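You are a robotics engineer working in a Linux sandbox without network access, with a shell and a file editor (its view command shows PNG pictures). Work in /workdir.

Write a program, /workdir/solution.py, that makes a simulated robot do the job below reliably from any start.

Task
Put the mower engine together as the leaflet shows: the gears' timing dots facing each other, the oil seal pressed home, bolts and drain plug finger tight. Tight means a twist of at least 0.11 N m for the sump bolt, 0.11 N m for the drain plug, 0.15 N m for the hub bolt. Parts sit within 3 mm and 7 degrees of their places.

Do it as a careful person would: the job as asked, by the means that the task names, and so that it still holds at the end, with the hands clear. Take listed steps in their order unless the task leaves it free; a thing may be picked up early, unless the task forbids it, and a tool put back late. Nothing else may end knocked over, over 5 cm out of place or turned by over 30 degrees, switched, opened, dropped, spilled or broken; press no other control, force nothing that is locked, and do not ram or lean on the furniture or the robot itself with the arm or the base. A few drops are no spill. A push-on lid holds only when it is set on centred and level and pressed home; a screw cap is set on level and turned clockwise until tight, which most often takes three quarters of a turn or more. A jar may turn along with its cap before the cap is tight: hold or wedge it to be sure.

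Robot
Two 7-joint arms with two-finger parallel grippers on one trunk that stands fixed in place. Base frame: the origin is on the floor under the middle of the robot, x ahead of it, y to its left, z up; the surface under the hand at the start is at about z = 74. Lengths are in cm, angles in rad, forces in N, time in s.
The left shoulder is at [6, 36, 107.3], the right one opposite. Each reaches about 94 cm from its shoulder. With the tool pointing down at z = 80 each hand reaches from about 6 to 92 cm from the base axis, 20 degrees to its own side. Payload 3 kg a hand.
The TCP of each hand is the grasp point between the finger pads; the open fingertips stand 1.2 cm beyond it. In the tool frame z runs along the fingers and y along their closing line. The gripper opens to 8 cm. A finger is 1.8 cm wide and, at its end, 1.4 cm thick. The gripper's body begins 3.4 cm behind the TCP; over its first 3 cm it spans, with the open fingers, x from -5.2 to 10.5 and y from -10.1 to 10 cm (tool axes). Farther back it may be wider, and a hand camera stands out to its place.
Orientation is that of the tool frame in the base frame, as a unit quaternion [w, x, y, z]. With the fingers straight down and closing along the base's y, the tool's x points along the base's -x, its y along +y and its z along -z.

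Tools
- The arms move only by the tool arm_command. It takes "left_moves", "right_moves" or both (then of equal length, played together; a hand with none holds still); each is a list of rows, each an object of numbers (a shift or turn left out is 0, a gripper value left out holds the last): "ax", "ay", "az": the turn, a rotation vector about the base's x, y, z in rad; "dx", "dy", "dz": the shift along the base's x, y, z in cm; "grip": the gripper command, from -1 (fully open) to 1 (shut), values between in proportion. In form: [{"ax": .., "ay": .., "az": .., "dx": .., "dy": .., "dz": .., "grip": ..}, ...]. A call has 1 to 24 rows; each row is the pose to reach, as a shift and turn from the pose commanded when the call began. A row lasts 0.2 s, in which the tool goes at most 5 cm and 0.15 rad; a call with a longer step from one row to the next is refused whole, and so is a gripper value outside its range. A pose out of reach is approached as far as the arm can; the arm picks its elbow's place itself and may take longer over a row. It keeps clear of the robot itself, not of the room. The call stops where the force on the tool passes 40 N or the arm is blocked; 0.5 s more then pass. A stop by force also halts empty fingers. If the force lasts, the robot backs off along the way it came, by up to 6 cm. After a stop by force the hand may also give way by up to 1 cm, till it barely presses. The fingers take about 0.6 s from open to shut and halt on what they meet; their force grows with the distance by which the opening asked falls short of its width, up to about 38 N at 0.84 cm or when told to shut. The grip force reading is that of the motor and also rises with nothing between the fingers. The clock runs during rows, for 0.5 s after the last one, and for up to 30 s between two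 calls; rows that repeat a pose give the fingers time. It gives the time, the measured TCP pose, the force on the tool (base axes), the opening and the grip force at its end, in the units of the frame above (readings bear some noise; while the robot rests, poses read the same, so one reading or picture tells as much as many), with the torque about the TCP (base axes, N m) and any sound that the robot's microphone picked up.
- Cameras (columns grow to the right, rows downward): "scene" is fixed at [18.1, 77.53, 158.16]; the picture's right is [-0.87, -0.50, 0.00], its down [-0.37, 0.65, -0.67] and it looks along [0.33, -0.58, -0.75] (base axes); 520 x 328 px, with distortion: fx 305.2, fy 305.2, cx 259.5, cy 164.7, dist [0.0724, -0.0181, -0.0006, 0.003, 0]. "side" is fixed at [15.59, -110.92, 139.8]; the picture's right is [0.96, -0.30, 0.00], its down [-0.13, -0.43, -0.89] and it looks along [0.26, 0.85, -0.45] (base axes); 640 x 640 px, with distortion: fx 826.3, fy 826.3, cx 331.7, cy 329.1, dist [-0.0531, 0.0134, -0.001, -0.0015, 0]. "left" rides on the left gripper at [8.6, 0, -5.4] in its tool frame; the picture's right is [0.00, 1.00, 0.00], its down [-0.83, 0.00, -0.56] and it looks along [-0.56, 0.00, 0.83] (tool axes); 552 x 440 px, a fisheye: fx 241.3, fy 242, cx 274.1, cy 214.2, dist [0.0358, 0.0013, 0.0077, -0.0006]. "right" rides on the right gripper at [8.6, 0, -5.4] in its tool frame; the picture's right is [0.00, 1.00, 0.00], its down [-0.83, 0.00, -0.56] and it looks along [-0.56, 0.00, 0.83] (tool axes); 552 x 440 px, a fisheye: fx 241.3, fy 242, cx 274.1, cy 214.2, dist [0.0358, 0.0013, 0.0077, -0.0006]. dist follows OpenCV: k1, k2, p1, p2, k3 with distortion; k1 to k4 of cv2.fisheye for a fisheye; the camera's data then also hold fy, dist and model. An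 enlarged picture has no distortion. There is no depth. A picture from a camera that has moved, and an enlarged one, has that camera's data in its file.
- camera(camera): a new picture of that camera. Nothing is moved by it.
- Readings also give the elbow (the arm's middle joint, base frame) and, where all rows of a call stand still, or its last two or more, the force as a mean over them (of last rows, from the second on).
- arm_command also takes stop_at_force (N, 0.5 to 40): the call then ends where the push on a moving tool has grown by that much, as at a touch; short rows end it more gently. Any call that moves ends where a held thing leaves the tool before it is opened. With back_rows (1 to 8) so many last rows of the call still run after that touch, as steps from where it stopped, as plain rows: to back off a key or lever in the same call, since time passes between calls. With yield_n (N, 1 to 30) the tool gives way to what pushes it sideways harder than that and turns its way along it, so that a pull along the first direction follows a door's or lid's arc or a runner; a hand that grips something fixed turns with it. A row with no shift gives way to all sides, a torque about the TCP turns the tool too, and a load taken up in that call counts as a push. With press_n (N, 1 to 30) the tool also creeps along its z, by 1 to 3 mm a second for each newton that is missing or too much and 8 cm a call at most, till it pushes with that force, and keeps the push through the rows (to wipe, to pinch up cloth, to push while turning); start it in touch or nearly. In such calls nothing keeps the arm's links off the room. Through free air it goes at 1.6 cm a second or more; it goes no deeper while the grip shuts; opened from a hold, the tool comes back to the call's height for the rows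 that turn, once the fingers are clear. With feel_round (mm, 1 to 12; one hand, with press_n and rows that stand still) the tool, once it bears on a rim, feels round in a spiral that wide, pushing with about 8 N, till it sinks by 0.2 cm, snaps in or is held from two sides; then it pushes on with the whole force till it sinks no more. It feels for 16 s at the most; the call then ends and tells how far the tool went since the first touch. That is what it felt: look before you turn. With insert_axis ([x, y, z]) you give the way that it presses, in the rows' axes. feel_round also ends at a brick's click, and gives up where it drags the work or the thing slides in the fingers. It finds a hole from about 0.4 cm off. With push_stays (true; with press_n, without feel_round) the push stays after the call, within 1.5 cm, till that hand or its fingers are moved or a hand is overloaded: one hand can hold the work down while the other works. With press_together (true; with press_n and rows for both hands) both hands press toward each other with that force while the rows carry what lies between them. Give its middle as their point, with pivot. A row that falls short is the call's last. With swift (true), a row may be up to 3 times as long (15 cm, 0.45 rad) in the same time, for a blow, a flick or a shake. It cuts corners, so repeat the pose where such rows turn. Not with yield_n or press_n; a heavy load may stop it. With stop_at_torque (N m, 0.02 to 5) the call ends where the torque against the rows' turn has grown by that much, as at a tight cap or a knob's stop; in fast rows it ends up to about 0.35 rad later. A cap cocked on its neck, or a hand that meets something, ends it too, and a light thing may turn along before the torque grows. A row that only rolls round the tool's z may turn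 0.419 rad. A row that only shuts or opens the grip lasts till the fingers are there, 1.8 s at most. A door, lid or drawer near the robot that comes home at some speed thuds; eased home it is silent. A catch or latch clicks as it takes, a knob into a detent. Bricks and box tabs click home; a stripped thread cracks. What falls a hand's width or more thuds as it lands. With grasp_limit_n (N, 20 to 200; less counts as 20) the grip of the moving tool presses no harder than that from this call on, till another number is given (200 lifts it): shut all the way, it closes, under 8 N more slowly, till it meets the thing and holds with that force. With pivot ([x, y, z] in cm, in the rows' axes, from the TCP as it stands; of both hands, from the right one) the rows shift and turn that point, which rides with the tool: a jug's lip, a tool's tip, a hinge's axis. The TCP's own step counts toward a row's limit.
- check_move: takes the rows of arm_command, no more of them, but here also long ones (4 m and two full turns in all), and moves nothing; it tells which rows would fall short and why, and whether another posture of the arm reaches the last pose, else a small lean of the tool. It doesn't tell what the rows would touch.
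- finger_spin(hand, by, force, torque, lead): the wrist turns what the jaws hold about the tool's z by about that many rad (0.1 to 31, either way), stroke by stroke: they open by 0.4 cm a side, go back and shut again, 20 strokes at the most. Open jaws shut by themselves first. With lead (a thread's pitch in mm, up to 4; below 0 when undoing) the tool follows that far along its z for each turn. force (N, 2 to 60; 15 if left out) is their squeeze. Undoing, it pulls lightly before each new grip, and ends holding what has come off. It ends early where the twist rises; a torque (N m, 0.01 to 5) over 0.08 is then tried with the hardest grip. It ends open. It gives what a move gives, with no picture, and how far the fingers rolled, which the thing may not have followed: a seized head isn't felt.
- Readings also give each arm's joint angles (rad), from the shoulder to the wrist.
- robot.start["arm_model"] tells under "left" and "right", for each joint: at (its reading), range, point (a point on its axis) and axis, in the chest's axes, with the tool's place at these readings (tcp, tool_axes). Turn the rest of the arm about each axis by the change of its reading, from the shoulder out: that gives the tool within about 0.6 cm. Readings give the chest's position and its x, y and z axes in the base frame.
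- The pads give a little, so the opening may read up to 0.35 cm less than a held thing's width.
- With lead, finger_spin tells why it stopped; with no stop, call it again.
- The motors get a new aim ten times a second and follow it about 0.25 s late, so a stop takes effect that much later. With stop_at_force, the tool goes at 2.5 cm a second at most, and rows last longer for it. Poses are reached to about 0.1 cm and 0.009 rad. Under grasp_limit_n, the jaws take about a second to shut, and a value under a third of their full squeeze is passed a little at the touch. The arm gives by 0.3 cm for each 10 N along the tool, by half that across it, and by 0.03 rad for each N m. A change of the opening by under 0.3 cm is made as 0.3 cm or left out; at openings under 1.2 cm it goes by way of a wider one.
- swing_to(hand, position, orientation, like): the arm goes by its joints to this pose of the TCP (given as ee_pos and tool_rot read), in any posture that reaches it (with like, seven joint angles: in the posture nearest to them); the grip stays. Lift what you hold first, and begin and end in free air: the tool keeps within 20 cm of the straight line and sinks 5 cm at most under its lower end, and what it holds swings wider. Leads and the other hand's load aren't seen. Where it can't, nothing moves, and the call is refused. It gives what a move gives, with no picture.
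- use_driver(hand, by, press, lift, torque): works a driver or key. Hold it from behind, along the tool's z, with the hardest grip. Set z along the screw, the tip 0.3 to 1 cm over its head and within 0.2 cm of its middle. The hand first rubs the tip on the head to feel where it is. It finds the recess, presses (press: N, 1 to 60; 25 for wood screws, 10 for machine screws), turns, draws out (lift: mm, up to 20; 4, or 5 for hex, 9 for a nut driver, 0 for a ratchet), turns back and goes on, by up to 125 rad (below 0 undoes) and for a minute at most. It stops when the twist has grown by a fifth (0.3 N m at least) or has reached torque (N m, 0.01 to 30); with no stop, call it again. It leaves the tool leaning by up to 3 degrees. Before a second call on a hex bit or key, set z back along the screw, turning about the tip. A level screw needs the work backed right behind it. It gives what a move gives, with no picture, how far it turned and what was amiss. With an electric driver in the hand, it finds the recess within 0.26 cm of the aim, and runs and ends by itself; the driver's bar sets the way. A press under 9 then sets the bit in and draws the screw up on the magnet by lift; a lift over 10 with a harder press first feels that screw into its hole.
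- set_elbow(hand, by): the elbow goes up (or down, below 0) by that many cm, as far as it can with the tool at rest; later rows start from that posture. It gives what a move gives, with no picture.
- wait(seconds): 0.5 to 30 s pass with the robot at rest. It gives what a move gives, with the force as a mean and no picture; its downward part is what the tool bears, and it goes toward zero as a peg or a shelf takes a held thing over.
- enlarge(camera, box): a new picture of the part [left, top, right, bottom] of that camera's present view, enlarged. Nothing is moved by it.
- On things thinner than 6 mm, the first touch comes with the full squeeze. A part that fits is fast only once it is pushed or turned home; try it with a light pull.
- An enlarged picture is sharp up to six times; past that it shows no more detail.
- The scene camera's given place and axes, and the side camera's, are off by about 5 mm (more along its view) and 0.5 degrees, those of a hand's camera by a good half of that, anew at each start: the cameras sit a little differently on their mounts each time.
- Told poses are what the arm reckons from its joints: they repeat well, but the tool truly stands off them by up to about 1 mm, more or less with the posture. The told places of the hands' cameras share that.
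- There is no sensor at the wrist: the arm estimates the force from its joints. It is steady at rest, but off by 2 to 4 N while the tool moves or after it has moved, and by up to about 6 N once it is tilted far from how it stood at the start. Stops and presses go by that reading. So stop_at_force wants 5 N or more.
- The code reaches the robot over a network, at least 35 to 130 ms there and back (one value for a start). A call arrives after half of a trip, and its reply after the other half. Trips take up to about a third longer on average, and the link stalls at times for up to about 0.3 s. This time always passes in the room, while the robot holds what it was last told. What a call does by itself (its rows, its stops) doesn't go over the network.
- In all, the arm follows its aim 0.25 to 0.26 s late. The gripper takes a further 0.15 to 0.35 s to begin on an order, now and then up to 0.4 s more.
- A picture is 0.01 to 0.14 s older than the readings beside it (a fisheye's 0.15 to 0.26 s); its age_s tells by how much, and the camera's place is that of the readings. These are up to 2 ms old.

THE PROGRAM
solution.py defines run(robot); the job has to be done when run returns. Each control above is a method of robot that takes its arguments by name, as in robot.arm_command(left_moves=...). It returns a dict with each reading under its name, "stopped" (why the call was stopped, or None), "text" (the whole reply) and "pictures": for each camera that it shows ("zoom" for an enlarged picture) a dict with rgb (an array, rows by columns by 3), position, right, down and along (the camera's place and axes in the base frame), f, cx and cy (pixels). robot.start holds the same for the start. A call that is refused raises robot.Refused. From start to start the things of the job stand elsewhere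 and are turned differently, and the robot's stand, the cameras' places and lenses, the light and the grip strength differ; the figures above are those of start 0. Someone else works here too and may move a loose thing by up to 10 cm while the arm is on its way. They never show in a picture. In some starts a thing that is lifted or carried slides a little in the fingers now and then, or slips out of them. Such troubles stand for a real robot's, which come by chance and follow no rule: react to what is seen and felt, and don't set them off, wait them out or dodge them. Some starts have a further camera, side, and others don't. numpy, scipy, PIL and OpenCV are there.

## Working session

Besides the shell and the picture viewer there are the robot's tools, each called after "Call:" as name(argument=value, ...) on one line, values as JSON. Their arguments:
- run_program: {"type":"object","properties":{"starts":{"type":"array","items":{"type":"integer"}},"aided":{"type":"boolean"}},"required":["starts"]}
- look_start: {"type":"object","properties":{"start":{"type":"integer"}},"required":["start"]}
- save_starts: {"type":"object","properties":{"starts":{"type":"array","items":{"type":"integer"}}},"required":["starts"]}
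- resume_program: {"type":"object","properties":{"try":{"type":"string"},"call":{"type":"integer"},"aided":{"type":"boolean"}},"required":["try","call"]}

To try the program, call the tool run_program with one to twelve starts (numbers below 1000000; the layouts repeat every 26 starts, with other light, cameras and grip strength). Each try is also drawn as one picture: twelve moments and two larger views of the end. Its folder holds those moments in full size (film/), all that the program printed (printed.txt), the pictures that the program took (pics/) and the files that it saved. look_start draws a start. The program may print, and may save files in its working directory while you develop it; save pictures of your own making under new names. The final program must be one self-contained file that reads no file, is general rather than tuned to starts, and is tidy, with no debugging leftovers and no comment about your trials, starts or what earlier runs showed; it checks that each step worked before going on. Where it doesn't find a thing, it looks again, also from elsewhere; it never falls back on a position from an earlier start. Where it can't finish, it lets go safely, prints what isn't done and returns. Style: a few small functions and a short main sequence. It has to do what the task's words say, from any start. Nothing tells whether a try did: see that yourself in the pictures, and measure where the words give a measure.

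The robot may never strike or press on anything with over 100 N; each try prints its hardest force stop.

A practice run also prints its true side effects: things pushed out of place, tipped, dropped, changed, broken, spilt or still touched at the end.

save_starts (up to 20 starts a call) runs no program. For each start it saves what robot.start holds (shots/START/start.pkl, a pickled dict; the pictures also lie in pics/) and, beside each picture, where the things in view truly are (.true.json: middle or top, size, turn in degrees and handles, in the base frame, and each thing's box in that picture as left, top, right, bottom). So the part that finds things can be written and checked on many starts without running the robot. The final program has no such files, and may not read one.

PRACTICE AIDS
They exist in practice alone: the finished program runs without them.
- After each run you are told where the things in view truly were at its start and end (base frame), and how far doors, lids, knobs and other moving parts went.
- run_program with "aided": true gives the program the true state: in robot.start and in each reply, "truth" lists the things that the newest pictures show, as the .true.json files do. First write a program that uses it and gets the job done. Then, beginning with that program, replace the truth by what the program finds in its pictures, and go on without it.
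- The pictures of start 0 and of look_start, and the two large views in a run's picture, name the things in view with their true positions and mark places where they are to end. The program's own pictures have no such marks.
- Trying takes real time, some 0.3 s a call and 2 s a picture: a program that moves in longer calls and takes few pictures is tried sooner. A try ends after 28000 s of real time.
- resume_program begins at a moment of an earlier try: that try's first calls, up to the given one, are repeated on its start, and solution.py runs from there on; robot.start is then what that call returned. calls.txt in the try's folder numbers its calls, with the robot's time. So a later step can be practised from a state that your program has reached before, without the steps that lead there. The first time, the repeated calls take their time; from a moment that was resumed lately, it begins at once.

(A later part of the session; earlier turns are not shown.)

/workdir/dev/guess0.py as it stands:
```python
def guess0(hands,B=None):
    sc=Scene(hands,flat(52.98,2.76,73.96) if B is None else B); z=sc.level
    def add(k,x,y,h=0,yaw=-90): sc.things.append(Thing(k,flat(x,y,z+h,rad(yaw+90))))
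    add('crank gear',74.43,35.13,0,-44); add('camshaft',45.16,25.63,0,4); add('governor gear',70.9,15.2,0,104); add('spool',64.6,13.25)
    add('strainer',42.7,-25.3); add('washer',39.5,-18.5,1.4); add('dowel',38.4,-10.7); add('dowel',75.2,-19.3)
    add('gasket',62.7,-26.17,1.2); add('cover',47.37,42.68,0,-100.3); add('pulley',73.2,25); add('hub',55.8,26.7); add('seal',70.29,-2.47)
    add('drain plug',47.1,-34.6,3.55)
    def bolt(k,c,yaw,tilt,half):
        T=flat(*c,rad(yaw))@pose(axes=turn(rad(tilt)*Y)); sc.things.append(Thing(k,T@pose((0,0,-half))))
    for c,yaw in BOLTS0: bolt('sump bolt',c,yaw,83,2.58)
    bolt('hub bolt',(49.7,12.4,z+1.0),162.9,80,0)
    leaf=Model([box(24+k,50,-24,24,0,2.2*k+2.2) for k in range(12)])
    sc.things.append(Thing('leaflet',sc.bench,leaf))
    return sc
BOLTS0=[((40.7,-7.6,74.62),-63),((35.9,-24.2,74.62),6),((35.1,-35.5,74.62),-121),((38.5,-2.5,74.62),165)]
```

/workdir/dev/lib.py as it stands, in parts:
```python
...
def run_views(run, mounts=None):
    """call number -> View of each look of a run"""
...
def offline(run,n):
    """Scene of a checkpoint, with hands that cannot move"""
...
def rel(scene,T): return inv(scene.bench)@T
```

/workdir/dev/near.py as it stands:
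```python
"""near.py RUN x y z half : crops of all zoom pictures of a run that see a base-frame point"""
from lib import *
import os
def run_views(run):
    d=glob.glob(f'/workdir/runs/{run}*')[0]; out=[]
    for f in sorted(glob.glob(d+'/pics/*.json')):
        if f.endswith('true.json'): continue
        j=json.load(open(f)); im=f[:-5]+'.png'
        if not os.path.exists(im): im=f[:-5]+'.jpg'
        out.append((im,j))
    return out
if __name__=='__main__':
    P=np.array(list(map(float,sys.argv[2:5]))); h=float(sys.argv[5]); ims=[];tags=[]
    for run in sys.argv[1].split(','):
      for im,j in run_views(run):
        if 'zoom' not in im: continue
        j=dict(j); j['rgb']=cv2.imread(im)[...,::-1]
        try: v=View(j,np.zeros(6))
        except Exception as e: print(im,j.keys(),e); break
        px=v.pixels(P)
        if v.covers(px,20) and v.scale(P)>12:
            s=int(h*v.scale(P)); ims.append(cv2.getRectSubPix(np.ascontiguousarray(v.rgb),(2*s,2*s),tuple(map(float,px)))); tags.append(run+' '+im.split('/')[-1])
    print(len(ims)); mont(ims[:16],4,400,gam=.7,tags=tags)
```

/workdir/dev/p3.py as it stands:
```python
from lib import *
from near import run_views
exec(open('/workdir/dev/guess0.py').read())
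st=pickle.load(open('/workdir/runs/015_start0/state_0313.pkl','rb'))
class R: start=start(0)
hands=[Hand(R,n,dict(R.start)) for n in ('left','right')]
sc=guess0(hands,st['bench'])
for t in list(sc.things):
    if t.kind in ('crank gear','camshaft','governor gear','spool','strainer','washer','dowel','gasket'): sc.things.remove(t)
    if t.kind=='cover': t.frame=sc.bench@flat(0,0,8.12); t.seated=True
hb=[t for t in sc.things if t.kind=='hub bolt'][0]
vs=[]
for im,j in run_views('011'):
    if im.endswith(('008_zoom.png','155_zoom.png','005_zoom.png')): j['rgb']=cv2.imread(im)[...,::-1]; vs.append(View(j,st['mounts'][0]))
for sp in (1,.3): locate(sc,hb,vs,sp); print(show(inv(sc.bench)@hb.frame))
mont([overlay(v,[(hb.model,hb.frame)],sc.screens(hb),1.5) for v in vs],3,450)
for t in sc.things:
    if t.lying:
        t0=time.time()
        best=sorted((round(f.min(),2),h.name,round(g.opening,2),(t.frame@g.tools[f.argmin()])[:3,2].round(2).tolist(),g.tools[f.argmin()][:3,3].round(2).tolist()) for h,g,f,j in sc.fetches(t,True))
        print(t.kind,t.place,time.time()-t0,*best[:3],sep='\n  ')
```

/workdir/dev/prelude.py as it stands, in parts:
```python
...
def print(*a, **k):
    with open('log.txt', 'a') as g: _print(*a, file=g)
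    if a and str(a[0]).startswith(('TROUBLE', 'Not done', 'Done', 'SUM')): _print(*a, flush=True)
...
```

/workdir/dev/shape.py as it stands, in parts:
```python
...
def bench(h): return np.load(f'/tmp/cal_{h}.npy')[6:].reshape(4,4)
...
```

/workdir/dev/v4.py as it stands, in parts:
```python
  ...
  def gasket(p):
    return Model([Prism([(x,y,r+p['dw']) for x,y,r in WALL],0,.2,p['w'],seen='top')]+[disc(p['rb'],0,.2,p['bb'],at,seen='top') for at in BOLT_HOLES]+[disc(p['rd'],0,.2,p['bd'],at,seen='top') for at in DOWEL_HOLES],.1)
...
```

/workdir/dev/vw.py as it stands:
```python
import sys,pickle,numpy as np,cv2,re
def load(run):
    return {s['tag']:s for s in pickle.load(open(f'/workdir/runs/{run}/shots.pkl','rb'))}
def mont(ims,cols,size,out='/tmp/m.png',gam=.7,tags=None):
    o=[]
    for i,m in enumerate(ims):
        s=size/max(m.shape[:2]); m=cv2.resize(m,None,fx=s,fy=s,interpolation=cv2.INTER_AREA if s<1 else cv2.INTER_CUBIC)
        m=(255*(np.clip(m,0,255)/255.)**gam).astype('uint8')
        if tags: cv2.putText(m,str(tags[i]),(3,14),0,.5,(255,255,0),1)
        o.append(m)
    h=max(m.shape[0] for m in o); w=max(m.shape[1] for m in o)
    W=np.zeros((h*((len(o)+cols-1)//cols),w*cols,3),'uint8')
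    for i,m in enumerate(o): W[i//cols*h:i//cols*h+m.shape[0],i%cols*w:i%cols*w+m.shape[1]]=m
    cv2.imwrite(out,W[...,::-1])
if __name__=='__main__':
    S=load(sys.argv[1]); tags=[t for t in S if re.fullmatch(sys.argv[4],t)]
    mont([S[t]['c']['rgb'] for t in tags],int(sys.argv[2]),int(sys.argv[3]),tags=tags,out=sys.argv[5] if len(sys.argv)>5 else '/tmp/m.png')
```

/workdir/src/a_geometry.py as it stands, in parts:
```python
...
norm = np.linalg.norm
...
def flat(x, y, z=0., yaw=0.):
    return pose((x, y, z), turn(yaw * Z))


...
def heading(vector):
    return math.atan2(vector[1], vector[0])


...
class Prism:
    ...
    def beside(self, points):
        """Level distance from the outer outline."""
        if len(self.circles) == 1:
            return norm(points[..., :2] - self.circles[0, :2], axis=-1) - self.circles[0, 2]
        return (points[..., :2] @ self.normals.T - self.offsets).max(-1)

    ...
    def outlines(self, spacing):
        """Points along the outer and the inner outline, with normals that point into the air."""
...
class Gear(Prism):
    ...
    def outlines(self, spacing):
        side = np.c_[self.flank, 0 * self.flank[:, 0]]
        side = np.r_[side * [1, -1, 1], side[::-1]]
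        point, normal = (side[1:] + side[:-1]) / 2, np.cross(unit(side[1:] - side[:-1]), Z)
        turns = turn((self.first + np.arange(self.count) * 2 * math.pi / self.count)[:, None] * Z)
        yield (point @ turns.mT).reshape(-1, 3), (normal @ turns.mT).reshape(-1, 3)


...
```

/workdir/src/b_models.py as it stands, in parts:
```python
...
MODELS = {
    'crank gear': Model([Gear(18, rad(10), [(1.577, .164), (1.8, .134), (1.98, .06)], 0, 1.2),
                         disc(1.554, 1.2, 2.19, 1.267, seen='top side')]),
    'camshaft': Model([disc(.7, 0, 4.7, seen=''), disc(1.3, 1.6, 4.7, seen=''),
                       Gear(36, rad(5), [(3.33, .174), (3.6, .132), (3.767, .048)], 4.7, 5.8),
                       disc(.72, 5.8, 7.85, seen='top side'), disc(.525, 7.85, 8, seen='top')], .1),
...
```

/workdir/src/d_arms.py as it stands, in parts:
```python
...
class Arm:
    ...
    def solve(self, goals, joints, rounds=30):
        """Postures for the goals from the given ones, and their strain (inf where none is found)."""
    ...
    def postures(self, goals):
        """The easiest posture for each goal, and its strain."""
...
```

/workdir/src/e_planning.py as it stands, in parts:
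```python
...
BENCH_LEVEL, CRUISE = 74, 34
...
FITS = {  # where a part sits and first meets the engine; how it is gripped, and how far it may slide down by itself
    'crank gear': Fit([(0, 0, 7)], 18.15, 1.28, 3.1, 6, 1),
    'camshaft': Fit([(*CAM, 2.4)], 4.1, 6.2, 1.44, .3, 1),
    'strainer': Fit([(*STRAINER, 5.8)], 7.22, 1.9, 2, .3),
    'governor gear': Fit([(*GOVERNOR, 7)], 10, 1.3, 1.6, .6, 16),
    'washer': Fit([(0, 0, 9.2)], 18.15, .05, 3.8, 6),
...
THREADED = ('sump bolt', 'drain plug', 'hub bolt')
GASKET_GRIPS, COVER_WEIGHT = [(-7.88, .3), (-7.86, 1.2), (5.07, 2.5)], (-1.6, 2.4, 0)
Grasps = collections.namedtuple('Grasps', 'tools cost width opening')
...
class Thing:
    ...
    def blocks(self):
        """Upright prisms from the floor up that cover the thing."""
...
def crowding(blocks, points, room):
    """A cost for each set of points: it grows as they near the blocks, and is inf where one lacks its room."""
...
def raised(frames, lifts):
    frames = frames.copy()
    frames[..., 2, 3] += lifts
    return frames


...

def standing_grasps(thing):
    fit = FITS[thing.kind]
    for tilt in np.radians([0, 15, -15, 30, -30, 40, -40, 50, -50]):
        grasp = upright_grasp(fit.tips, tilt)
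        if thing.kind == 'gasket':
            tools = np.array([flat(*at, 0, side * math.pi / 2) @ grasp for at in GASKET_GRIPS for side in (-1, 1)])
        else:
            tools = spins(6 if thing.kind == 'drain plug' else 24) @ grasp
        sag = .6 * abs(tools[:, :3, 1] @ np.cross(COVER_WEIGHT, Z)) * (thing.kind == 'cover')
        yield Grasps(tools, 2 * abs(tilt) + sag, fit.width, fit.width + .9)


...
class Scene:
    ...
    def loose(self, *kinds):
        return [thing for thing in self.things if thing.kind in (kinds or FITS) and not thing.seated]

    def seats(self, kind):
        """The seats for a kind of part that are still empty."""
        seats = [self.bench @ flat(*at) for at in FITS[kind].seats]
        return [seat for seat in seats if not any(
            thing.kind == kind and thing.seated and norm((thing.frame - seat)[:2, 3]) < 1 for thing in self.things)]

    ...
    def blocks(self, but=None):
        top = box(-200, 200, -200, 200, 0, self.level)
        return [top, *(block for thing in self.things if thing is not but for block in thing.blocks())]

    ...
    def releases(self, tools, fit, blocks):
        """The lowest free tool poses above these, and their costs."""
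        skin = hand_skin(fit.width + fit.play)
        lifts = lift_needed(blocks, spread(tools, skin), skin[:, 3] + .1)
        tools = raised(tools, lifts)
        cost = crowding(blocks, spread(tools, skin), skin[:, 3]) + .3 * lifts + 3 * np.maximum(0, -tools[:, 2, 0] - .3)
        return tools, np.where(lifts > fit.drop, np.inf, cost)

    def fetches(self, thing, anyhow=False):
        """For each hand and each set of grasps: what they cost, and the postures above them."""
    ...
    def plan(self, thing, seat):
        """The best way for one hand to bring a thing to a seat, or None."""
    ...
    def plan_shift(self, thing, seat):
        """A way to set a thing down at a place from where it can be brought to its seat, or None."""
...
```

```bash
cd /workdir && grep -ln -i gasket dev/*.py; sed -n 1,60p dev/x5.py | cut -c1-220; grep -n "GASKET" dev/*.py | cut -c1-200
```

```text
dev/guess0.py
dev/lib.py
dev/p2.py
dev/p3.py
dev/svy.py
dev/v4.py
dev/x1.py
dev/x2.py
dev/x4.py
def fix_bolts(scene):
    g = guess0(scene.hands, scene.bench)
    scene.things = [t for t in scene.things if 'bolt' not in t.kind] + [t for t in g.things if 'bolt' in t.kind]
def spin(hand, **kw):
    hand.note_aim(hand.tool, hand.call('finger_spin', hand=hand.name, **kw)); hand.aim = hand.tool
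def relook(scene, hand, thing, span=2.):
    views = [hand.look(thing.corners(span + 2))]
    locate(scene, thing, views, span, math.pi); locate(scene, thing, views, .4)
def insert0(robot, scene, thing, k):
    seat = scene.bench @ flat(*FITS[thing.kind].seats[k]); plan = scene.plan(thing, seat)
    if not plan:
        plan = scene.plan_shift(thing, seat); print('shift', plan.cost, plan.hand.name, plan.opening, _show(plan.seat))
        shift(scene, thing, plan); plan.hand.move(raised(plan.hand.tool, 9)); relook(scene, plan.hand, thing)
        plan = scene.plan(thing, seat)
    hand = plan.hand
    print('plan', plan.cost, hand.name, plan.width, plan.seat[2, 3] - seat[2, 3])
    grasp = pick(scene, thing, plan)
    print('left', insert(scene, thing, plan, grasp)); truth(robot, thing.kind)
    hand.grip(2 * thing.model.radius + .8); truth(robot, thing.kind); hand.move(raised(hand.tool, 2.5), stride=.5)
    thing.frame = seat; thing.seated = True; scene.things.append(thing)
    v = [hand.look(thing.corners(1))]
    T = likeliest(thing.model, v, thing.rolls(seat), grid(*[np.linspace(-.3, .3, 5)] * 2, np.linspace(-.3, .3, 3)), .15, scene.screens(thing))
    refine(thing.model, v, T, (.1, .1, .2, 0, 0, .1), .2, scene.screens(thing))
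    rise(scene, hand); checkpoint(scene)
```

```bash
cd /workdir && grep -n -i -B2 -A14 gasket dev/p3.py | cut -c1-220 | head -70;  grep -n -i gasket dev/x[124].py | cut -c1-250; for r in runs/01[5-9]* runs/02*; do grep -l "gasket" $r/log.txt 2>/dev/null; done
```

```text
7-sc=guess0(hands,st['bench'])
8-for t in list(sc.things):
9:    if t.kind in ('crank gear','camshaft','governor gear','spool','strainer','washer','dowel','gasket'): sc.things.remove(t)
10-    if t.kind=='cover': t.frame=sc.bench@flat(0,0,8.12); t.seated=True
11-hb=[t for t in sc.things if t.kind=='hub bolt'][0]
12-vs=[]
13-for im,j in run_views('011'):
14-    if im.endswith(('008_zoom.png','155_zoom.png','005_zoom.png')): j['rgb']=cv2.imread(im)[...,::-1]; vs.append(View(j,st['mounts'][0]))
15-for sp in (1,.3): locate(sc,hb,vs,sp); print(show(inv(sc.bench)@hb.frame))
16-mont([overlay(v,[(hb.model,hb.frame)],sc.screens(hb),1.5) for v in vs],3,450)
17-for t in sc.things:
18-    if t.lying:
19-        t0=time.time()
20-        best=sorted((round(f.min(),2),h.name,round(g.opening,2),(t.frame@g.tools[f.argmin()])[:3,2].round(2).tolist(),g.tools[f.argmin()][:3,3].round(2).tolist()) for h,g,f,j in sc.fetches(t,True))
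21-        print(t.kind,t.place,time.time()-t0,*best[:3],sep='\n  ')
dev/x1.py:52:    for kind, k, name in (('crank gear', 0, None), ('camshaft', 0, None), ('strainer', 0, None), ('governor gear', 0, None), ('washer', 0, None), ('spool', 0, None), ('dowel', 0, None), ('dowel', 1, None), ('gasket', 0, None), ('cover', 
dev/x2.py:14:    if thing.kind == 'gasket': v = v.reddened()
dev/x4.py:4:        for kind in ('gasket', 'cover'):
```

```bash
cd /workdir && for r in runs/0[01]*_start0; do c=$(grep -c "_gasket" $r/log.txt $r/printed.txt 2>/dev/null | tr '\n' ' '); echo $c; done | grep -v ":0 .*:0$" | grep -v "^runs/[^ ]*:0$"; cat dev/x4.py | cut -c1-200
```

```text
runs/012_start0/printed.txt:5
runs/014_start0/printed.txt:2
runs/015_start0/printed.txt:6
def run(robot):
    robot, scene, _ = restore(robot, '/workdir/runs/014_start0/state_0256.pkl', 0)
    try:
        for kind in ('gasket', 'cover'):
            hand, thing, goal, seat = start0(robot, scene, kind)
            print('left', hand.creep(goal, 10, .25)); truth(robot, kind)
            end0(robot, scene, hand, thing, seat)
    except (Trouble, robot.Refused) as e:
        print('TROUBLE', e)
```

```bash
cd /workdir && grep -n -i -m1 "gasket" runs/015_start0/printed.txt | cut -c1-200; sed -n 1,45p runs/015_start0/printed.txt | sed -E 's/ M\[[^]]*\]//; s/ q \[[^]]*\]//' | cut -c1-200
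```

```text
2:===== gasket
   257 t394 wait r  {'seconds': 0.5} -> [-0.88, 11.02, 34.03] side -60 tilt 16.8 F[2.2, -0.1, 0.7] o1.68 g0.1
===== gasket
  plan 8.113442196348178 right drop 0.7475406319755535
   258 t397 swing r   -> [14.74, -26.31, 33.97] side -82 tilt 40.0 F[0.9, 1.7, -0.3] o1.68 g0.1 dq 0.03
   259 t399 arm_c r 8x[0.0, 0.0, -21.0, 0.0, 0.0, 0.0] g8.0  -> [14.81, -26.29, 12.95] side -82 tilt 40.1 F[0.4, 0.8, 0.8] o7.99 g0.1
  fit_0260_001_gasket share 0.83 at [  9.642 -28.971   1.169] yaw 0.2 axis [0. 0. 1.] moved [-0.067 -0.048 -0.031] turned [ 0.     0.    -0.298]
   261 t401 arm_c r 3x[-0.07, -0.03, -2.0, 0.0, -0.0, 0.0]  -> [14.68, -26.33, 10.95] side -82 tilt 40.1 F[1.4, 1.9, -0.5] o7.99 g0.0
   262 t404 arm_c r 8x[0.0, 0.0, -5.53, 0.0, -0.0, -0.0] {'stop_at_force': 10.0} -> [14.71, -26.3, 5.45] side -82 tilt 40.1 F[1.4, 0.8, 0.8] o7.99 g0.2
  fit_0263_002_gasket share 0.77 at [  9.663 -28.992   1.186] yaw 0.2 axis [0. 0. 1.] moved [-0.009  0.009  0.017] turned [0.    0.    0.174]
   264 t406 arm_c r 2x[0.0, 0.0, 0.0, 0.0, 0.0, 0.0] g1.8  -> [14.71, -26.3, 5.45] side -82 tilt 40.1 F[1.3, 0.7, 0.6] o1.78 g0.1
   265 t409 arm_c r 9x[0.02, -0.02, -3.48, 0.0, 0.0, 0.0] {'stop_at_force': 10.0} -> [14.73, -26.26, 1.97] side -82 tilt 40.1 F[1.4, 2.0, -0.2] o1.78 g0.0
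   266 t410 arm_c r 2x[0.0, 0.0, 0.0, 0.0, 0.0, 0.0] g0.0 {'grasp_limit_n': 20} -> [14.73, -26.26, 1.98] side -82 tilt 40.1 F[1.1, 2.0, -0.1] o0.72 g29.7
   267 t413 arm_c r 8x[0.0, 0.0, 5.17, 0.0, 0.0, 0.0]  -> [14.7, -26.28, 7.12] side -82 tilt 40.1 F[2.4, 0.7, 0.0] o0.72 g29.9
   268 t414 swing r   -> [14.47, -19.2, 10.95] side -84 tilt 40.9 F[1.8, 1.3, 0.0] o0.72 g30.6 dq 0.01
   269 t416 swing r   -> [12.74, -11.78, 21.12] side -84 tilt 41.2 F[1.7, 1.6, 0.1] o0.72 g30.2 dq 0.02
   270 t417 swing r   -> [9.59, -4.46, 21.1] side -84 tilt 41.0 F[0.4, 2.2, 1.0] o0.72 g30.1 dq 0.02
   271 t418 swing r   -> [5.05, 2.69, 21.12] side -83 tilt 40.0 F[2.2, 2.7, 0.3] o0.72 g30.1 dq 0.02
   272 t420 arm_c r 4x[0.0, 0.0, -4.18, 0.0, 0.0, 0.0]  -> [5.04, 2.74, 16.96] side -83 tilt 40.0 F[1.6, 0.9, -0.2] o0.72 g30.0
   273 t423 arm_c r 9x[0.0, 0.0, -6.16, 0.0, 0.0, 0.0] {'stop_at_force': 10.0} -> [5.07, 2.71, 10.76] side -83 tilt 40.0 F[0.0, 2.8, 0.9] o0.72 g30.3
  fit_0274_003_gasket share 0.24 at [-0.064  0.13   9.965] yaw -0.9 axis [-0.001 -0.001  1.   ] moved [-0.052  0.121  0.005] turned [ 0.     0.001 -0.821]
  fit_0274_004_gasket share 0.41 at [ 0.11  -0.629  9.894] yaw -0.9 axis [-0.016  0.003  1.   ] moved [ 0.122 -0.637 -0.066] turned [-0.247 -0.899 -0.786]
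  fit_0274_005_gasket share 0.87 at [ 0.111 -0.677  9.839] yaw 7.6 axis [ 0.012 -0.002  1.   ] moved [-0.287 -0.026 -0.121] turned [ 0.017  0.715 -0.042]
  fit_0275_006_case share 0.81 at [ 0.005 -0.013 -0.063] yaw 0.0 axis [0. 0. 1.] moved [ 0.005 -0.013 -0.063] turned [0. 0. 0.]
   276 t427 arm_c r 4x[0.28, -0.02, -0.28, -0.0, -0.01, -0.13]  -> [5.34, 2.77, 10.5] side -90 tilt 40.2 F[1.3, 1.1, 1.3] o0.72 g29.8
  TRUTH [('sump gasket', [-1.69, 2.55, 9.62], 0.0, 1)]
   278 t429 arm_c r 6x[0.0, 0.0, -0.85, -0.0, -0.0, -0.0] {'stop_at_force': 10} -> [5.37, 2.68, 9.74] side -90 tilt 39.9 F[1.2, 0.7, 1.8] o0.72 g30.3
left 0.08283084195935142
  TRUTH [('sump gasket', [-1.69, 2.45, 9.02], 0.0, 1)]
   280 t430 arm_c r 2x[0.0, 0.0, 0.0, 0.0, 0.0, 0.0] g1.6  -> [5.37, 2.68, 9.65] side -91 tilt 40.5 F[0.5, 1.8, -1.1] o1.63 g0.0
   281 t432 arm_c r 6x[0.01, -0.01, 1.99, -0.0, 0.0, 0.0]  -> [5.39, 2.69, 11.64] side -91 tilt 40.5 F[0.7, 2.4, 0.8] o1.63 g0.0
  TRUTH [('sump gasket', [-1.69, 2.45, 8.02], 0.0, 0)]
  fit_0283_007_gasket share 0.86 at [-0.065 -0.003  7.909] yaw -0.0 axis [ 0.006 -0.003  1.   ] moved [-0.065 -0.003 -0.091] turned [ 0.155  0.364 -0.045]
   284 t435 arm_c r 10x[0.0, 0.0, 22.36, 0.0, 0.0, 0.0]  -> [5.35, 2.68, 34.07] side -91 tilt 40.2 F[0.5, 0.8, 2.2] o1.63 g0.0
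CHECKPOINT 284 {'done': 'gasket'}
===== cover
  plan 3.6716044393213316 left drop 0.0
   285 t439 swing r   -> [-22.97, -64.78, 37.99] side -180 tilt 0.2 F[0.9, 1.2, 1.1] o1.63 g0.1 dq 0.03
   286 t442 swing l   -> [-5.26, 39.76, 34.04] side 155 tilt 50.1 F[-1.4, -0.1, -1.5] o1.73 g0.0 dq 0.00
   287 t444 arm_c l 7x[0.0, 0.0, -18.04, 0.0, 0.0, 0.0] g8.0  -> [-5.32, 39.73, 15.95] side 155 tilt 50.2 F[-0.1, 0.4, -1.7] o7.97 g0.0
  fit_0288_008_cover share 0.86 at [-5.463 39.869 -0.001] yaw -10.2 axis [0. 0. 1.] moved [ 0.038  0.062 -0.001] turned [0.    0.    0.078]
   289 t445 arm_c l 4x[0.16, -0.06, -4.96, 0.0, -0.0, 0.0]  -> [-5.19, 39.74, 11.0] side 155 tilt 50.2 F[-0.1, 1.4, -1.2] o7.97 g0.1
   290 t447 arm_c l 5x[0.0, 0.0, -2.54, 0.0, 0.0, 0.0] {'stop_at_force': 10.0} -> [-5.15, 39.72, 8.47] side 155 tilt 50.2 F[0.1, -0.5, -1.2] o7.97 g0.0
  fit_0291_009_cover share 0.84 at [-5.462 39.864  0.001] yaw -10.2 axis [0. 0. 1.] moved [ 0.032 -0.005  0.002] turned [ 0.     0.    -0.008]
   292 t450 arm_c l 2x[0.0, 0.0, 0.0, 0.0, 0.0, 0.0] g5.3  -> [-5.15, 39.72, 8.48] side 155 tilt 50.2 F[0.1, -0.5, -1.1] o5.28 g0.0
   293 t452 arm_c l 9x[0.0, -0.01, -3.5, 0.0, -0.0, -0.0] {'stop_at_force': 10.0} -> [-5.18, 39.72, 4.96] side 155 tilt 50.2 F[-0.7, 1.2, -0.6] o5.28 g0.0
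```

```bash
cd /workdir && cat > /tmp/g.py <<'EOF'
from lib import *
for run,n in (('038_start12',344),):
    sc=offline(run,n); print(sc.bench[:3,3])
    g=sc.loose('gasket')[0]; seat=sc.seats('gasket')[0]
    for hand,gr,c,j in sc.fetches(g):
        tools,cost=sc.releases(seat@gr.tools,FITS['gasket'],sc.blocks(g))
        ok=np.isfinite(c+cost)
        if ok.any():
            t=tools[ok]
            low,strain=hand.arm.postures(t)
            halfway, between = hand.arm.solve(raised(t, sc.level + 14 - t[:, 2, 3]), low, 12)
            jj, above = hand.arm.solve(raised(t, sc.level + CRUISE - t[:, 2, 3]), halfway, 20)
            balls=hand.arm.balls(low)
            print(hand.name,ok.nonzero(),t[:,:3,2],strain,between,above,crowding(sc.blocks(g),balls,np.full(balls.shape[1],6.)), low)
            print([(th.kind,crowding(list(th.blocks()),balls,np.full(balls.shape[1],6.))) for th in sc.things if crowding(list(th.blocks()),balls,np.full(balls.shape[1],6.)).max()>.1])
EOF
dev/r /tmp/g.py
```

```text
[63.044  2.782 74.024]
right (array([5]),) [[ 0.002 -0.5   -0.866]] [inf] [inf] [inf] [0.] [[ 0.773  1.3   -0.231  0.585 -0.178  1.595 -0.876]]
[]
right (array([4]),) [[ 0.002 -0.5   -0.866]] [inf] [inf] [inf] [0.] [[ 0.617  1.413  0.368  0.384 -0.748  1.732 -3.548]]
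[]
right (array([5]),) [[ 0.002 -0.643 -0.766]] [inf] [inf] [inf] [0.] [[ 0.829  1.429 -0.394  0.406 -0.124  1.775 -0.904]]
[]
```

```bash
cd /workdir && python3 - <<'EOF'
import re
p='src/e_planning.py'; s=open(p).read()
s=s.replace("GASKET_GRIPS, COVER_WEIGHT = [(-7.88, .3), (-7.86, 1.2), (5.07, 2.5)], (-1.6, 2.4, 0)","COVER_WEIGHT = (-1.6, 2.4, 0)")
s=s.replace('''def standing_grasps(thing):
    fit = FITS[thing.kind]
''','''def band_grips(gasket):
    """Frames on the gasket's band, away from its ears, with their y axis across it."""
    rim, out = next(gasket.prisms[0].outlines(.8))
    middles = rim - out * gasket.prisms[0].wall / 2
    free = np.min([ear.beside(middles) for ear in gasket.prisms[1:]], 0) > .9
    return np.array([flat(*at, heading(way) + side * math.pi / 2)
                     for at, way in zip(middles[free], out[free]) for side in (-1, 1)])


def standing_grasps(thing):
    fit = FITS[thing.kind]
''')
s=s.replace('''            tools = np.array([flat(*at, 0, side * math.pi / 2) @ grasp for at in GASKET_GRIPS for side in (-1, 1)])
''','''            tools = band_grips(thing.model) @ grasp
''')
open(p,'w').write(s)
EOF
cat > /tmp/g.py <<'EOF'
from lib import *
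print(len(band_grips(MODELS['gasket'])))
for run,n in (('038_start12',344),('038_start9',int(sys.argv[1]))):
    sc=offline(run,n); print(sc.bench[:3,3])
    for kind in list(FITS)[7:]:
        while sc.seats(kind):
            t0=time.time()
            options=[(plan,thing) for thing in sc.loose(kind) for seat in sc.seats(kind) if (plan:=sc.plan(thing,seat))]
            if not options:
                seat=sc.seats(kind)[0]
                for thing in sc.loose(kind):
                    p=sc.plan_shift(thing,seat)
                    print(kind,'no plan; shift',p and (p.cost,p.hand.name,rel(sc,p.seat)[:3,3]),time.time()-t0)
                    if p: thing.frame=p.seat; break
                else: break
                continue
            p,thing=min(options,key=lambda o:o[0].cost); seat=min(sc.seats(kind),key=lambda s:norm((s-p.seat)[:3,3]))
            print(kind,f'{p.cost:.1f}',p.hand.name,p.grasp[:3,3],p.grasp[:3,2],f'drop {p.seat[2,3]-seat[2,3]:.2f} {time.time()-t0:.1f}s')
            thing.frame,thing.seated=seat,True
EOF
ls runs/038_start9/*.pkl | tr '\n' ' '; grep -n "CHECKPOINT" runs/038_start9/log.txt
```

```text
runs/038_start9/start.pkl runs/038_start9/state_0071.pkl runs/038_start9/state_0102.pkl runs/038_start9/state_0153.pkl runs/038_start9/state_0196.pkl runs/038_start9/state_0222.pkl runs/038_start9/state_0253.pkl runs/038_start9/state_0286.pkl runs/038_start9/state_0314.pkl runs/038_start9/state_0347.pkl runs/038_start9/state_0444.pkl runs/038_start9/state_0504.pkl runs/038_start9/state_0557.pkl runs/038_start9/state_0760.pkl runs/038_start9/state_0925.pkl runs/038_start9/state_1123.pkl runs/038_start9/state_1321.pkl runs/038_start9/state_1520.pkl runs/038_start9/state_1693.pkl runs/038_start9/truth.pkl runs/038_start9/views.pkl 66:CHECKPOINT 71 {'after':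 'stock'}
103:CHECKPOINT 102 {'after': ['crank gear']}
155:CHECKPOINT 153 {'after': 'stock'}
200:CHECKPOINT 196 {'after': 'stock'}
232:CHECKPOINT 222 {'after': ['camshaft']}
269:CHECKPOINT 253 {'after': ['strainer']}
308:CHECKPOINT 286 {'after': ['governor gear']}
342:CHECKPOINT 314 {'after': ['washer']}
381:CHECKPOINT 347 {'after': ['spool']}
479:CHECKPOINT 444 {'after': 'stock'}
548:CHECKPOINT 504 {'after': ['dowel']}
609:CHECKPOINT 557 {'after': ['dowel']}
864:CHECKPOINT 760 {'after': 'stock'}
1069:CHECKPOINT 925 {'after': 'stock'}
1316:CHECKPOINT 1123 {'after': 'stock'}
1563:CHECKPOINT 1321 {'after': 'stock'}
1811:CHECKPOINT 1520 {'after': 'stock'}
2029:CHECKPOINT 1693 {'after': 'stock'}
```

```bash
cd /workdir && dev/r /tmp/g.py 557; dev/lg 038_start9 102 222 'Trouble|GAUGE|>>|fit_|TRUTH|STOCK|CONFIRM' 150
```

```text
76
[63.044  2.782 74.024]
gasket 8.4 right [5.412 0.201 0.761] [-0.1    0.759 -0.643] drop 0.01 5.0s
cover 4.7 left [0.17  0.295 4.961] [-0.383 -0.663 -0.643] drop 0.00 1.7s
sump bolt 2.6 left [-0.78  0.    3.03] [ 0.93   0.    -0.366] drop 0.00 15.2s
sump bolt 3.9 right [-0.573 -0.     3.063] [ 0.994  0.    -0.113] drop 0.00 2.3s
sump bolt no plan; shift (np.float64(5.611524288760107), 'right', array([-11.35 ,  27.803,   0.362])) 8.431095838546753
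sump bolt 2.7 left [-0.772  0.     3.029] [ 0.93   0.    -0.366] drop 0.00 4.3s
sump bolt no plan; shift None 4.4517905712127686
drain plug 2.5 right [0.   0.   2.65] [ 0.  0. -1.] drop 0.00 0.6s
seal 1.2 right [0.   0.   1.25] [ 0.  0. -1.] drop 0.00 2.1s
pulley 2.4 left [0.    0.    1.992] [ 0.259  0.    -0.966] drop 0.21 1.2s
hub 2.0 left [0.    0.    3.389] [ 0.5   -0.    -0.866] drop 0.00 1.3s
hub bolt no plan; shift None 4.992974042892456
[58.115  7.795 73.937]
gasket 8.6 right [5.412 0.201 0.761] [-0.1    0.759 -0.643] drop 0.01 5.7s
cover 4.2 left [-0.295 -0.17   4.961] [ 0.663  0.383 -0.643] drop 0.00 1.4s
sump bolt 2.9 right [-0.775  0.     5.756] [ 0.93  -0.    -0.366] drop 0.00 17.1s
sump bolt 4.2 right [-0.566 -0.     3.062] [ 0.994 -0.    -0.114] drop 0.00 8.0s
sump bolt 6.1 left [-0.777  0.     5.755] [ 0.931 -0.    -0.365] drop 0.00 4.0s
sump bolt no plan; shift (np.float64(4.735566610163353), 'right', array([-10.36 ,  20.963,   0.358])) 3.732855796813965
sump bolt 2.6 left [-0.776  0.     3.03 ] [ 0.93  -0.    -0.366] drop 0.00 1.9s
drain plug 2.5 right [0.    0.    2.842] [-0.259  0.    -0.966] drop 0.00 0.7s
seal 2.0 left [0.    0.    1.442] [-0.224 -0.129 -0.966] drop 0.00 3.4s
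pulley 1.9 left [0.  0.  1.8] [ 0.  0. -1.] drop 0.16 2.3s
hub 1.3 right [0.    0.    3.292] [-0.129  0.224 -0.966] drop 0.00 2.8s
hub bolt no plan; shift (np.float64(5.614691502209675), 'left', array([-8.375, 23.581,  0.386])) 7.891817808151245
hub bolt 4.3 left [-0.539 -0.     4.045] [ 0.858  0.    -0.514] drop 0.00 0.2s
>> install 102 t213 camshaft
>> approach 102 t213 camshaft@[-12.4,3.8,4.0] left cost 1.9 w1.44
 fit_0108_018_camshaft share 0.85 at [-12.415 3.726 -0.024] yaw 116.2 moved [-0.021 -0.037 0.022] turned [0. 0. 0.003]
 fit_0110_019_camshaft share 0.81 at [-12.412 3.727 0.005] yaw 116.2 moved [0.033 0.001 0.029] turned [ 0. 0. -0.001]
>> pick 110 t225 camshaft@[-12.4,3.7,4.0] left cost 1.9 w1.44
>> insert 113 t231 camshaft@[-12.4,3.7,4.0] left cost 1.9 w1.44 
 fit_0124_020_camshaft share 0.91 at [-0.012 5.445 4.903] yaw -0.3 axis [-0.002 -0.001 1. ] moved [-0.014 0.046 -0.002] turned [ 0. 0. -0.164]
 fit_0124_021_camshaft share 0.91 at [-0.035 5.444 4.903] yaw -0.3 axis [ 0.002 -0.001 1. ] moved [-0.037 0.045 -0.002] turned [-0. 0.202 -0.114]
 fit_0126_022_case share 0.86 at [-0.031 0.051 -0.076] yaw 0.0 moved [-0.031 -0.029 0.044]
>> gauge 130 t256 camshaft@[-0.0,5.4,6.4] 1.50
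 fit_0132_023_case share 0.85 at [-0.033 0.062 -0.045] yaw 0.0 moved [ 0.047 -0.018 -0.045]
 fit_0132_024_camshaft share 0.85 at [-0.055 5.438 2.373] yaw 0.2 moved [-0.022 -0.024 0.118] turned [0. 0. 0.192]
GAUGE camshaft 0.02 z 2.42
Trouble: the dot on the camshaft does not face the other gear.
>> withdraw 133 t256
>> take_stock 134 t259
STOCK ['leaflet@[27.5,-5.5,13.0]','gasket@[9.6,-29.1,1.3]','cover@[-10.2,37.2,2.6]','camshaft@[-0.0,5.4,6.5]','hub@[14.3,-6.3,1.6]','pulley@[4.0,18.5,
>> install 153 t294 camshaft
>> approach 153 t294 camshaft@[-0.0,5.4,6.5] left cost 2.1 w1.44
 fit_0157_025_camshaft share 0.84 at [-0.044 5.43 2.4 ] yaw 0.2 moved [ 0.006 0.044 -0.069] turned [ 0. 0. -0.068]
 fit_0159_026_camshaft share 0.82 at [-0.042 5.446 2.352] yaw 0.2 moved [ 0.032 0.016 -0.048] turned [ 0. 0. -0.001]
>> pick 159 t334 camshaft@[-0.0,5.4,6.4] left cost 2.1 w1.44
>> insert 162 t340 camshaft@[-0.0,5.4,6.4] left cost 2.1 w1.44 
 fit_0167_027_camshaft share 0.91 at [-0.052 5.439 4.937] yaw 0.2 axis [-0. -0. 1.] moved [-0.02 -0.017 -0.005] turned [-0. -0. 0.004]
 fit_0167_028_camshaft share 0.91 at [-0.045 5.436 4.937] yaw 0.2 axis [-0.001 0. 1. ] moved [-0.013 -0.021 -0.004] turned [-0.025 -0.063 -0.02 ]
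 fit_0169_029_case share 0.87 at [-0.031 0.05 -0.093] yaw 0.0 moved [-0.031 -0.03 0.027]
>> gauge 173 t356 camshaft@[-0.0,5.4,6.4] 1.50
 fit_0175_030_case share 0.85 at [-0.023 0.067 -0.057] yaw 0.0 moved [-0.023 -0.013 0.063]
 fit_0175_031_camshaft share 0.84 at [0.001 5.45 2.362] yaw 0.1 moved [-0.056 -0.017 0.119] turned [0. 0. 0.127]
GAUGE camshaft 0.02 z 2.42
Trouble: the dot on the camshaft does not face the other gear.
>> withdraw 176 t356
>> take_stock 177 t359
STOCK ['leaflet@[27.5,-5.5,13.0]','gasket@[9.7,-29.0,1.2]','cover@[-10.2,37.2,2.5]','camshaft@[0.1,5.4,6.4]','hub@[14.2,-6.4,1.7]','pulley@[4.0,18.5,0
>> install 196 t391 camshaft
>> approach 196 t391 camshaft@[0.1,5.4,6.4] right cost 2.8 w1.44
 fit_0202_032_camshaft share 0.83 at [0.001 5.296 2.524] yaw 0.2 moved [0.059 0.024 0.151] turned [ 0. 0. -0.155]
 fit_0204_033_camshaft share 0.79 at [-0.005 5.308 2.475] yaw 0.2 moved [-0.006 0.011 -0.049] turned [ 0. 0. -0.006]
>> pick 204 t434 camshaft@[-0.0,5.3,6.5] right cost 2.8 w1.44
>> insert 207 t440 camshaft@[-0.0,5.3,6.5] right cost 2.8 w1.44 
 fit_0212_034_camshaft share 0.92 at [0.051 5.408 4.976] yaw 0.2 axis [0.001 0.002 1. ] moved [0.022 0.024 0.04 ] turned [0. 0. 0.001]
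 fit_0212_035_camshaft share 0.92 at [0.042 5.427 4.976] yaw 0.2 axis [ 0.002 -0.001 1. ] moved [0.012 0.044 0.04 ] turned [ 0.16 0.078 -0.029]
 fit_0214_036_case share 0.88 at [ 0. -0.073 -0.006] yaw 0.0 moved [ 0. 0.007 -0.006]
>> gauge 218 t456 camshaft@[-0.0,5.4,6.4] 1.50
 fit_0220_037_case share 0.85 at [-0.005 -0.079 0.054] yaw 0.0 moved [-0.005 0.001 -0.066]
 fit_0220_038_camshaft share 0.79 at [0.004 5.315 2.502] yaw 0.1 moved [ 0.009 -0.006 0.048] turned [0. 0. 0.117]
GAUGE camshaft 0.05 z 2.45
 TRUTH [('camshaft',[-0.11,5.4,6.46],0.0,0)]
>> install 222 t456 strainer
>> approach 222 t456 strainer@[-2.3,-42.5,1.5] right cost 4.2 w2
```

```bash
cd /workdir && cat > /tmp/d.py <<'EOF'
from lib import *
vs=run_views('038_start9'); ims=[vs[k].rgb for k in (132,133,176,221)]
vs5=run_views('038_start5'); 
print([k for k in vs5 if k<330])
mont(ims,4,420)
EOF
dev/r /tmp/d.py; dev/lg 038_start5 0 2000 'Trouble|GAUGE|>>|STOCK|CONFIRM|REPLAN' 110 | head -120
```

```text
[1, 2, 7, 11, 15, 19, 20, 25, 29, 33, 37, 38, 41, 43, 45, 47, 49, 52, 54, 56, 59, 63, 67, 71, 75, 79, 83, 87, 91, 95, 99, 103, 107, 111, 115, 119, 123, 129, 134, 139, 144, 149, 154, 159, 164, 169, 174, 177, 179, 181, 183, 185, 188, 190, 192, 195, 199, 205, 210, 215, 220, 225, 230, 235, 240, 245, 250, 253, 255, 257, 259, 261, 264, 266, 268, 272, 277, 282, 287, 292, 297, 300, 305, 313, 315, 317, 319, 321, 324, 326, 328]
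>> take_stock 38 t61 
CONFIRM crank gear@[-14.2,6.2,1.1] True [(0.56)]
CONFIRM seal@[21.0,-5.6,0.4] True [(0.56)]
CONFIRM strainer@[-8.6,-15.4,1.7] False [(0.59)]
CONFIRM strainer@[-11.3,-43.8,1.0] False [(0.39)]
CONFIRM strainer@[-8.8,-15.8,1.0] False [(0.35)]
CONFIRM strainer@[3.8,-38.8,1.0] False [(0.29)]
CONFIRM strainer@[4.1,-38.8,1.0] False [(0.28)]
CONFIRM spool@[13.1,3.0,0.8] True [(0.58)]
CONFIRM sump bolt@[3.3,-39.8,0.7] True [(0.6)]
CONFIRM sump bolt@[19.9,-9.2,0.7] True [(0.59)]
CONFIRM sump bolt@[12.3,-10.9,0.7] True [(0.55)]
CONFIRM hub bolt@[14.8,65.6,0.9] False [(0.44)]
CONFIRM hub bolt@[13.7,64.8,0.9] False [(0.41)]
CONFIRM hub bolt@[15.6,64.7,0.9] False [(0.34)]
CONFIRM hub bolt@[18.0,1.6,0.9] True [(0.32)]
CONFIRM dowel@[-14.1,-13.4,1.2] True [(0.54)]
CONFIRM dowel@[14.6,64.5,1.2] True [(0.47)]
STOCK ['leaflet@[27.0,0.0,13.0]','gasket@[9.8,-28.9,1.3]','cover@[-3.4,25.8,2.6]','camshaft@[32.3,39.3,4.0]','
>> install 123 t266 crank gear
>> approach 123 t266 crank gear@[-14.2,6.2,1.1] right cost 4.7 w3.1
REPLAN
>> approach 129 t281 crank gear@[-14.4,6.3,1.1] right cost 4.7 w3.1
REPLAN
>> approach 134 t289 crank gear@[-14.3,6.4,1.1] right cost 4.6 w3.1
REPLAN
>> approach 139 t297 crank gear@[-14.3,6.4,1.1] right cost 4.7 w3.1
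REPLAN
>> approach 144 t308 crank gear@[-14.5,6.4,1.2] right cost 4.6 w3.1
REPLAN
>> approach 149 t319 crank gear@[-14.4,6.3,1.2] right cost 4.7 w3.1
REPLAN
>> approach 154 t327 crank gear@[-14.4,6.3,1.1] right cost 4.6 w3.1
REPLAN
>> approach 159 t335 crank gear@[-14.3,6.3,1.1] right cost 4.7 w3.1
REPLAN
>> approach 164 t346 crank gear@[-14.4,6.4,1.2] right cost 4.6 w3.1
REPLAN
>> approach 169 t357 crank gear@[-14.4,6.3,1.1] right cost 4.7 w3.1
REPLAN
Trouble: the crank gear does not keep still.
>> withdraw 174 t365
>> take_stock 175 t368
CONFIRM spool@[13.1,3.0,0.8] True [(0.57)]
CONFIRM hub bolt@[15.0,65.3,0.9] False [(0.56)]
STOCK ['leaflet@[27.0,0.0,13.0]','gasket@[9.8,-29.0,1.3]','cover@[-3.6,25.9,2.8]','camshaft@[32.3,39.2,4.0]','
>> install 199 t441 crank gear
>> approach 199 t441 crank gear@[-14.4,6.3,1.2] right cost 4.6 w3.1
REPLAN
>> approach 205 t458 crank gear@[-14.4,6.4,1.2] right cost 4.7 w3.1
REPLAN
>> approach 210 t469 crank gear@[-14.4,6.3,1.2] right cost 4.6 w3.1
REPLAN
>> approach 215 t480 crank gear@[-14.4,6.4,1.1] right cost 4.7 w3.1
REPLAN
>> approach 220 t488 crank gear@[-14.4,6.3,1.1] right cost 4.6 w3.1
REPLAN
>> approach 225 t496 crank gear@[-14.4,6.4,1.1] right cost 4.7 w3.1
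REPLAN
>> approach 230 t504 crank gear@[-14.4,6.3,1.1] right cost 4.6 w3.1
REPLAN
>> approach 235 t511 crank gear@[-14.4,6.3,1.1] right cost 4.7 w3.1
REPLAN
>> approach 240 t519 crank gear@[-14.3,6.3,1.1] right cost 4.6 w3.1
REPLAN
>> approach 245 t527 crank gear@[-14.3,6.3,1.1] right cost 4.7 w3.1
REPLAN
Trouble: the crank gear does not keep still.
>> withdraw 250 t538
>> take_stock 251 t541
CONFIRM dowel@[-17.5,-24.7,1.2] True [(0.5)]
STOCK ['leaflet@[27.0,0.0,13.0]','gasket@[9.8,-28.9,1.2]','cover@[-3.5,25.9,2.6]','camshaft@[32.3,39.3,4.0]','
>> install 272 t606 crank gear
>> approach 272 t606 crank gear@[-14.4,6.3,1.2] right cost 5.2 w3.1
REPLAN
>> approach 277 t614 crank gear@[-14.4,6.3,1.2] right cost 5.3 w3.1
REPLAN
>> approach 282 t625 crank gear@[-14.4,6.3,1.2] right cost 5.1 w3.1
REPLAN
>> approach 287 t637 crank gear@[-14.4,6.4,1.2] right cost 5.2 w3.1
REPLAN
>> approach 292 t650 crank gear@[-14.4,6.3,1.2] right cost 5.0 w3.1
REPLAN
>> approach 300 t666 crank gear@[-14.4,6.4,1.2] right cost 5.0 w3.1
REPLAN
>> approach 305 t675 crank gear@[-14.4,6.3,1.2] right cost 5.6 w3.1
Trouble: the hand met something on its way down.
>> withdraw 310 t687
>> take_stock 311 t690
CONFIRM dowel@[-17.5,-24.7,1.2] True [(0.46)]
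STOCK ['leaflet@[27.0,0.0,13.0]','gasket@[9.9,-28.9,1.5]','cover@[-3.6,26.0,2.7]','camshaft@[32.3,39.3,4.0]','
>> install 332 t753 crank gear
>> approach 332 t753 crank gear@[-14.5,6.3,1.1] right cost 4.9 w3.1
REPLAN
>> approach 337 t762 crank gear@[-14.4,6.4,1.1] right cost 5.1 w3.1
REPLAN
>> approach 342 t770 crank gear@[-14.3,6.3,1.1] right cost 5.8 w3.1
>> pick 350 t786 crank gear@[-14.5,6.4,1.0] right cost 5.8 w3.1
>> insert 353 t792 crank gear@[-14.5,6.4,1.0] right cost 5.8 w3.1 
>> gauge 366 t812 crank gear@[0.0,0.0,8.1] 7.20
GAUGE crank gear 0.04 z 7.04
>> install 370 t812 camshaft
>> approach 370 t812 camshaft@[32.3,39.3,4.0] left cost 2.2 w1.44
>> pick 379 t829 camshaft@[32.3,39.3,4.0] left cost 2.2 w1.44
>> insert 382 t835 camshaft@[32.3,39.3,4.0] left cost 2.2 w1.44 
>> gauge 398 t858 camshaft@[-0.0,5.4,6.4] 1.50
GAUGE camshaft 0.04 z 2.44
Trouble: the dot on the camshaft does not face the other gear.
>> withdraw 401 t858
>> take_stock 402 t861
CONFIRM seal@[21.0,-5.7,0.4] True [(0.58)]
CONFIRM sump bolt@[19.9,-9.2,0.7] True [(0.49)]
CONFIRM dowel@[14.6,64.4,1.2] True [(0.47)]
CONFIRM dowel@[-14.2,-13.4,1.2] True [(0.43)]
STOCK ['leaflet@[27.0,0.0,13.0]','gasket@[9.8,-29.1,1.2]','cover@[-3.4,25.8,2.6]','camshaft@[0.1,5.3,6.4]','hu
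>> install 434 t948 camshaft
>> approach 434 t948 camshaft@[0.1,5.3,6.4] left cost 2.0 w1.44
>> pick 442 t961 camshaft@[0.1,5.3,6.4] left cost 2.0 w1.44
>> insert 445 t967 camshaft@[0.1,5.3,6.4] left cost 2.0 w1.44 
>> gauge 456 t985 camshaft@[-0.0,5.4,6.4] 1.50
```

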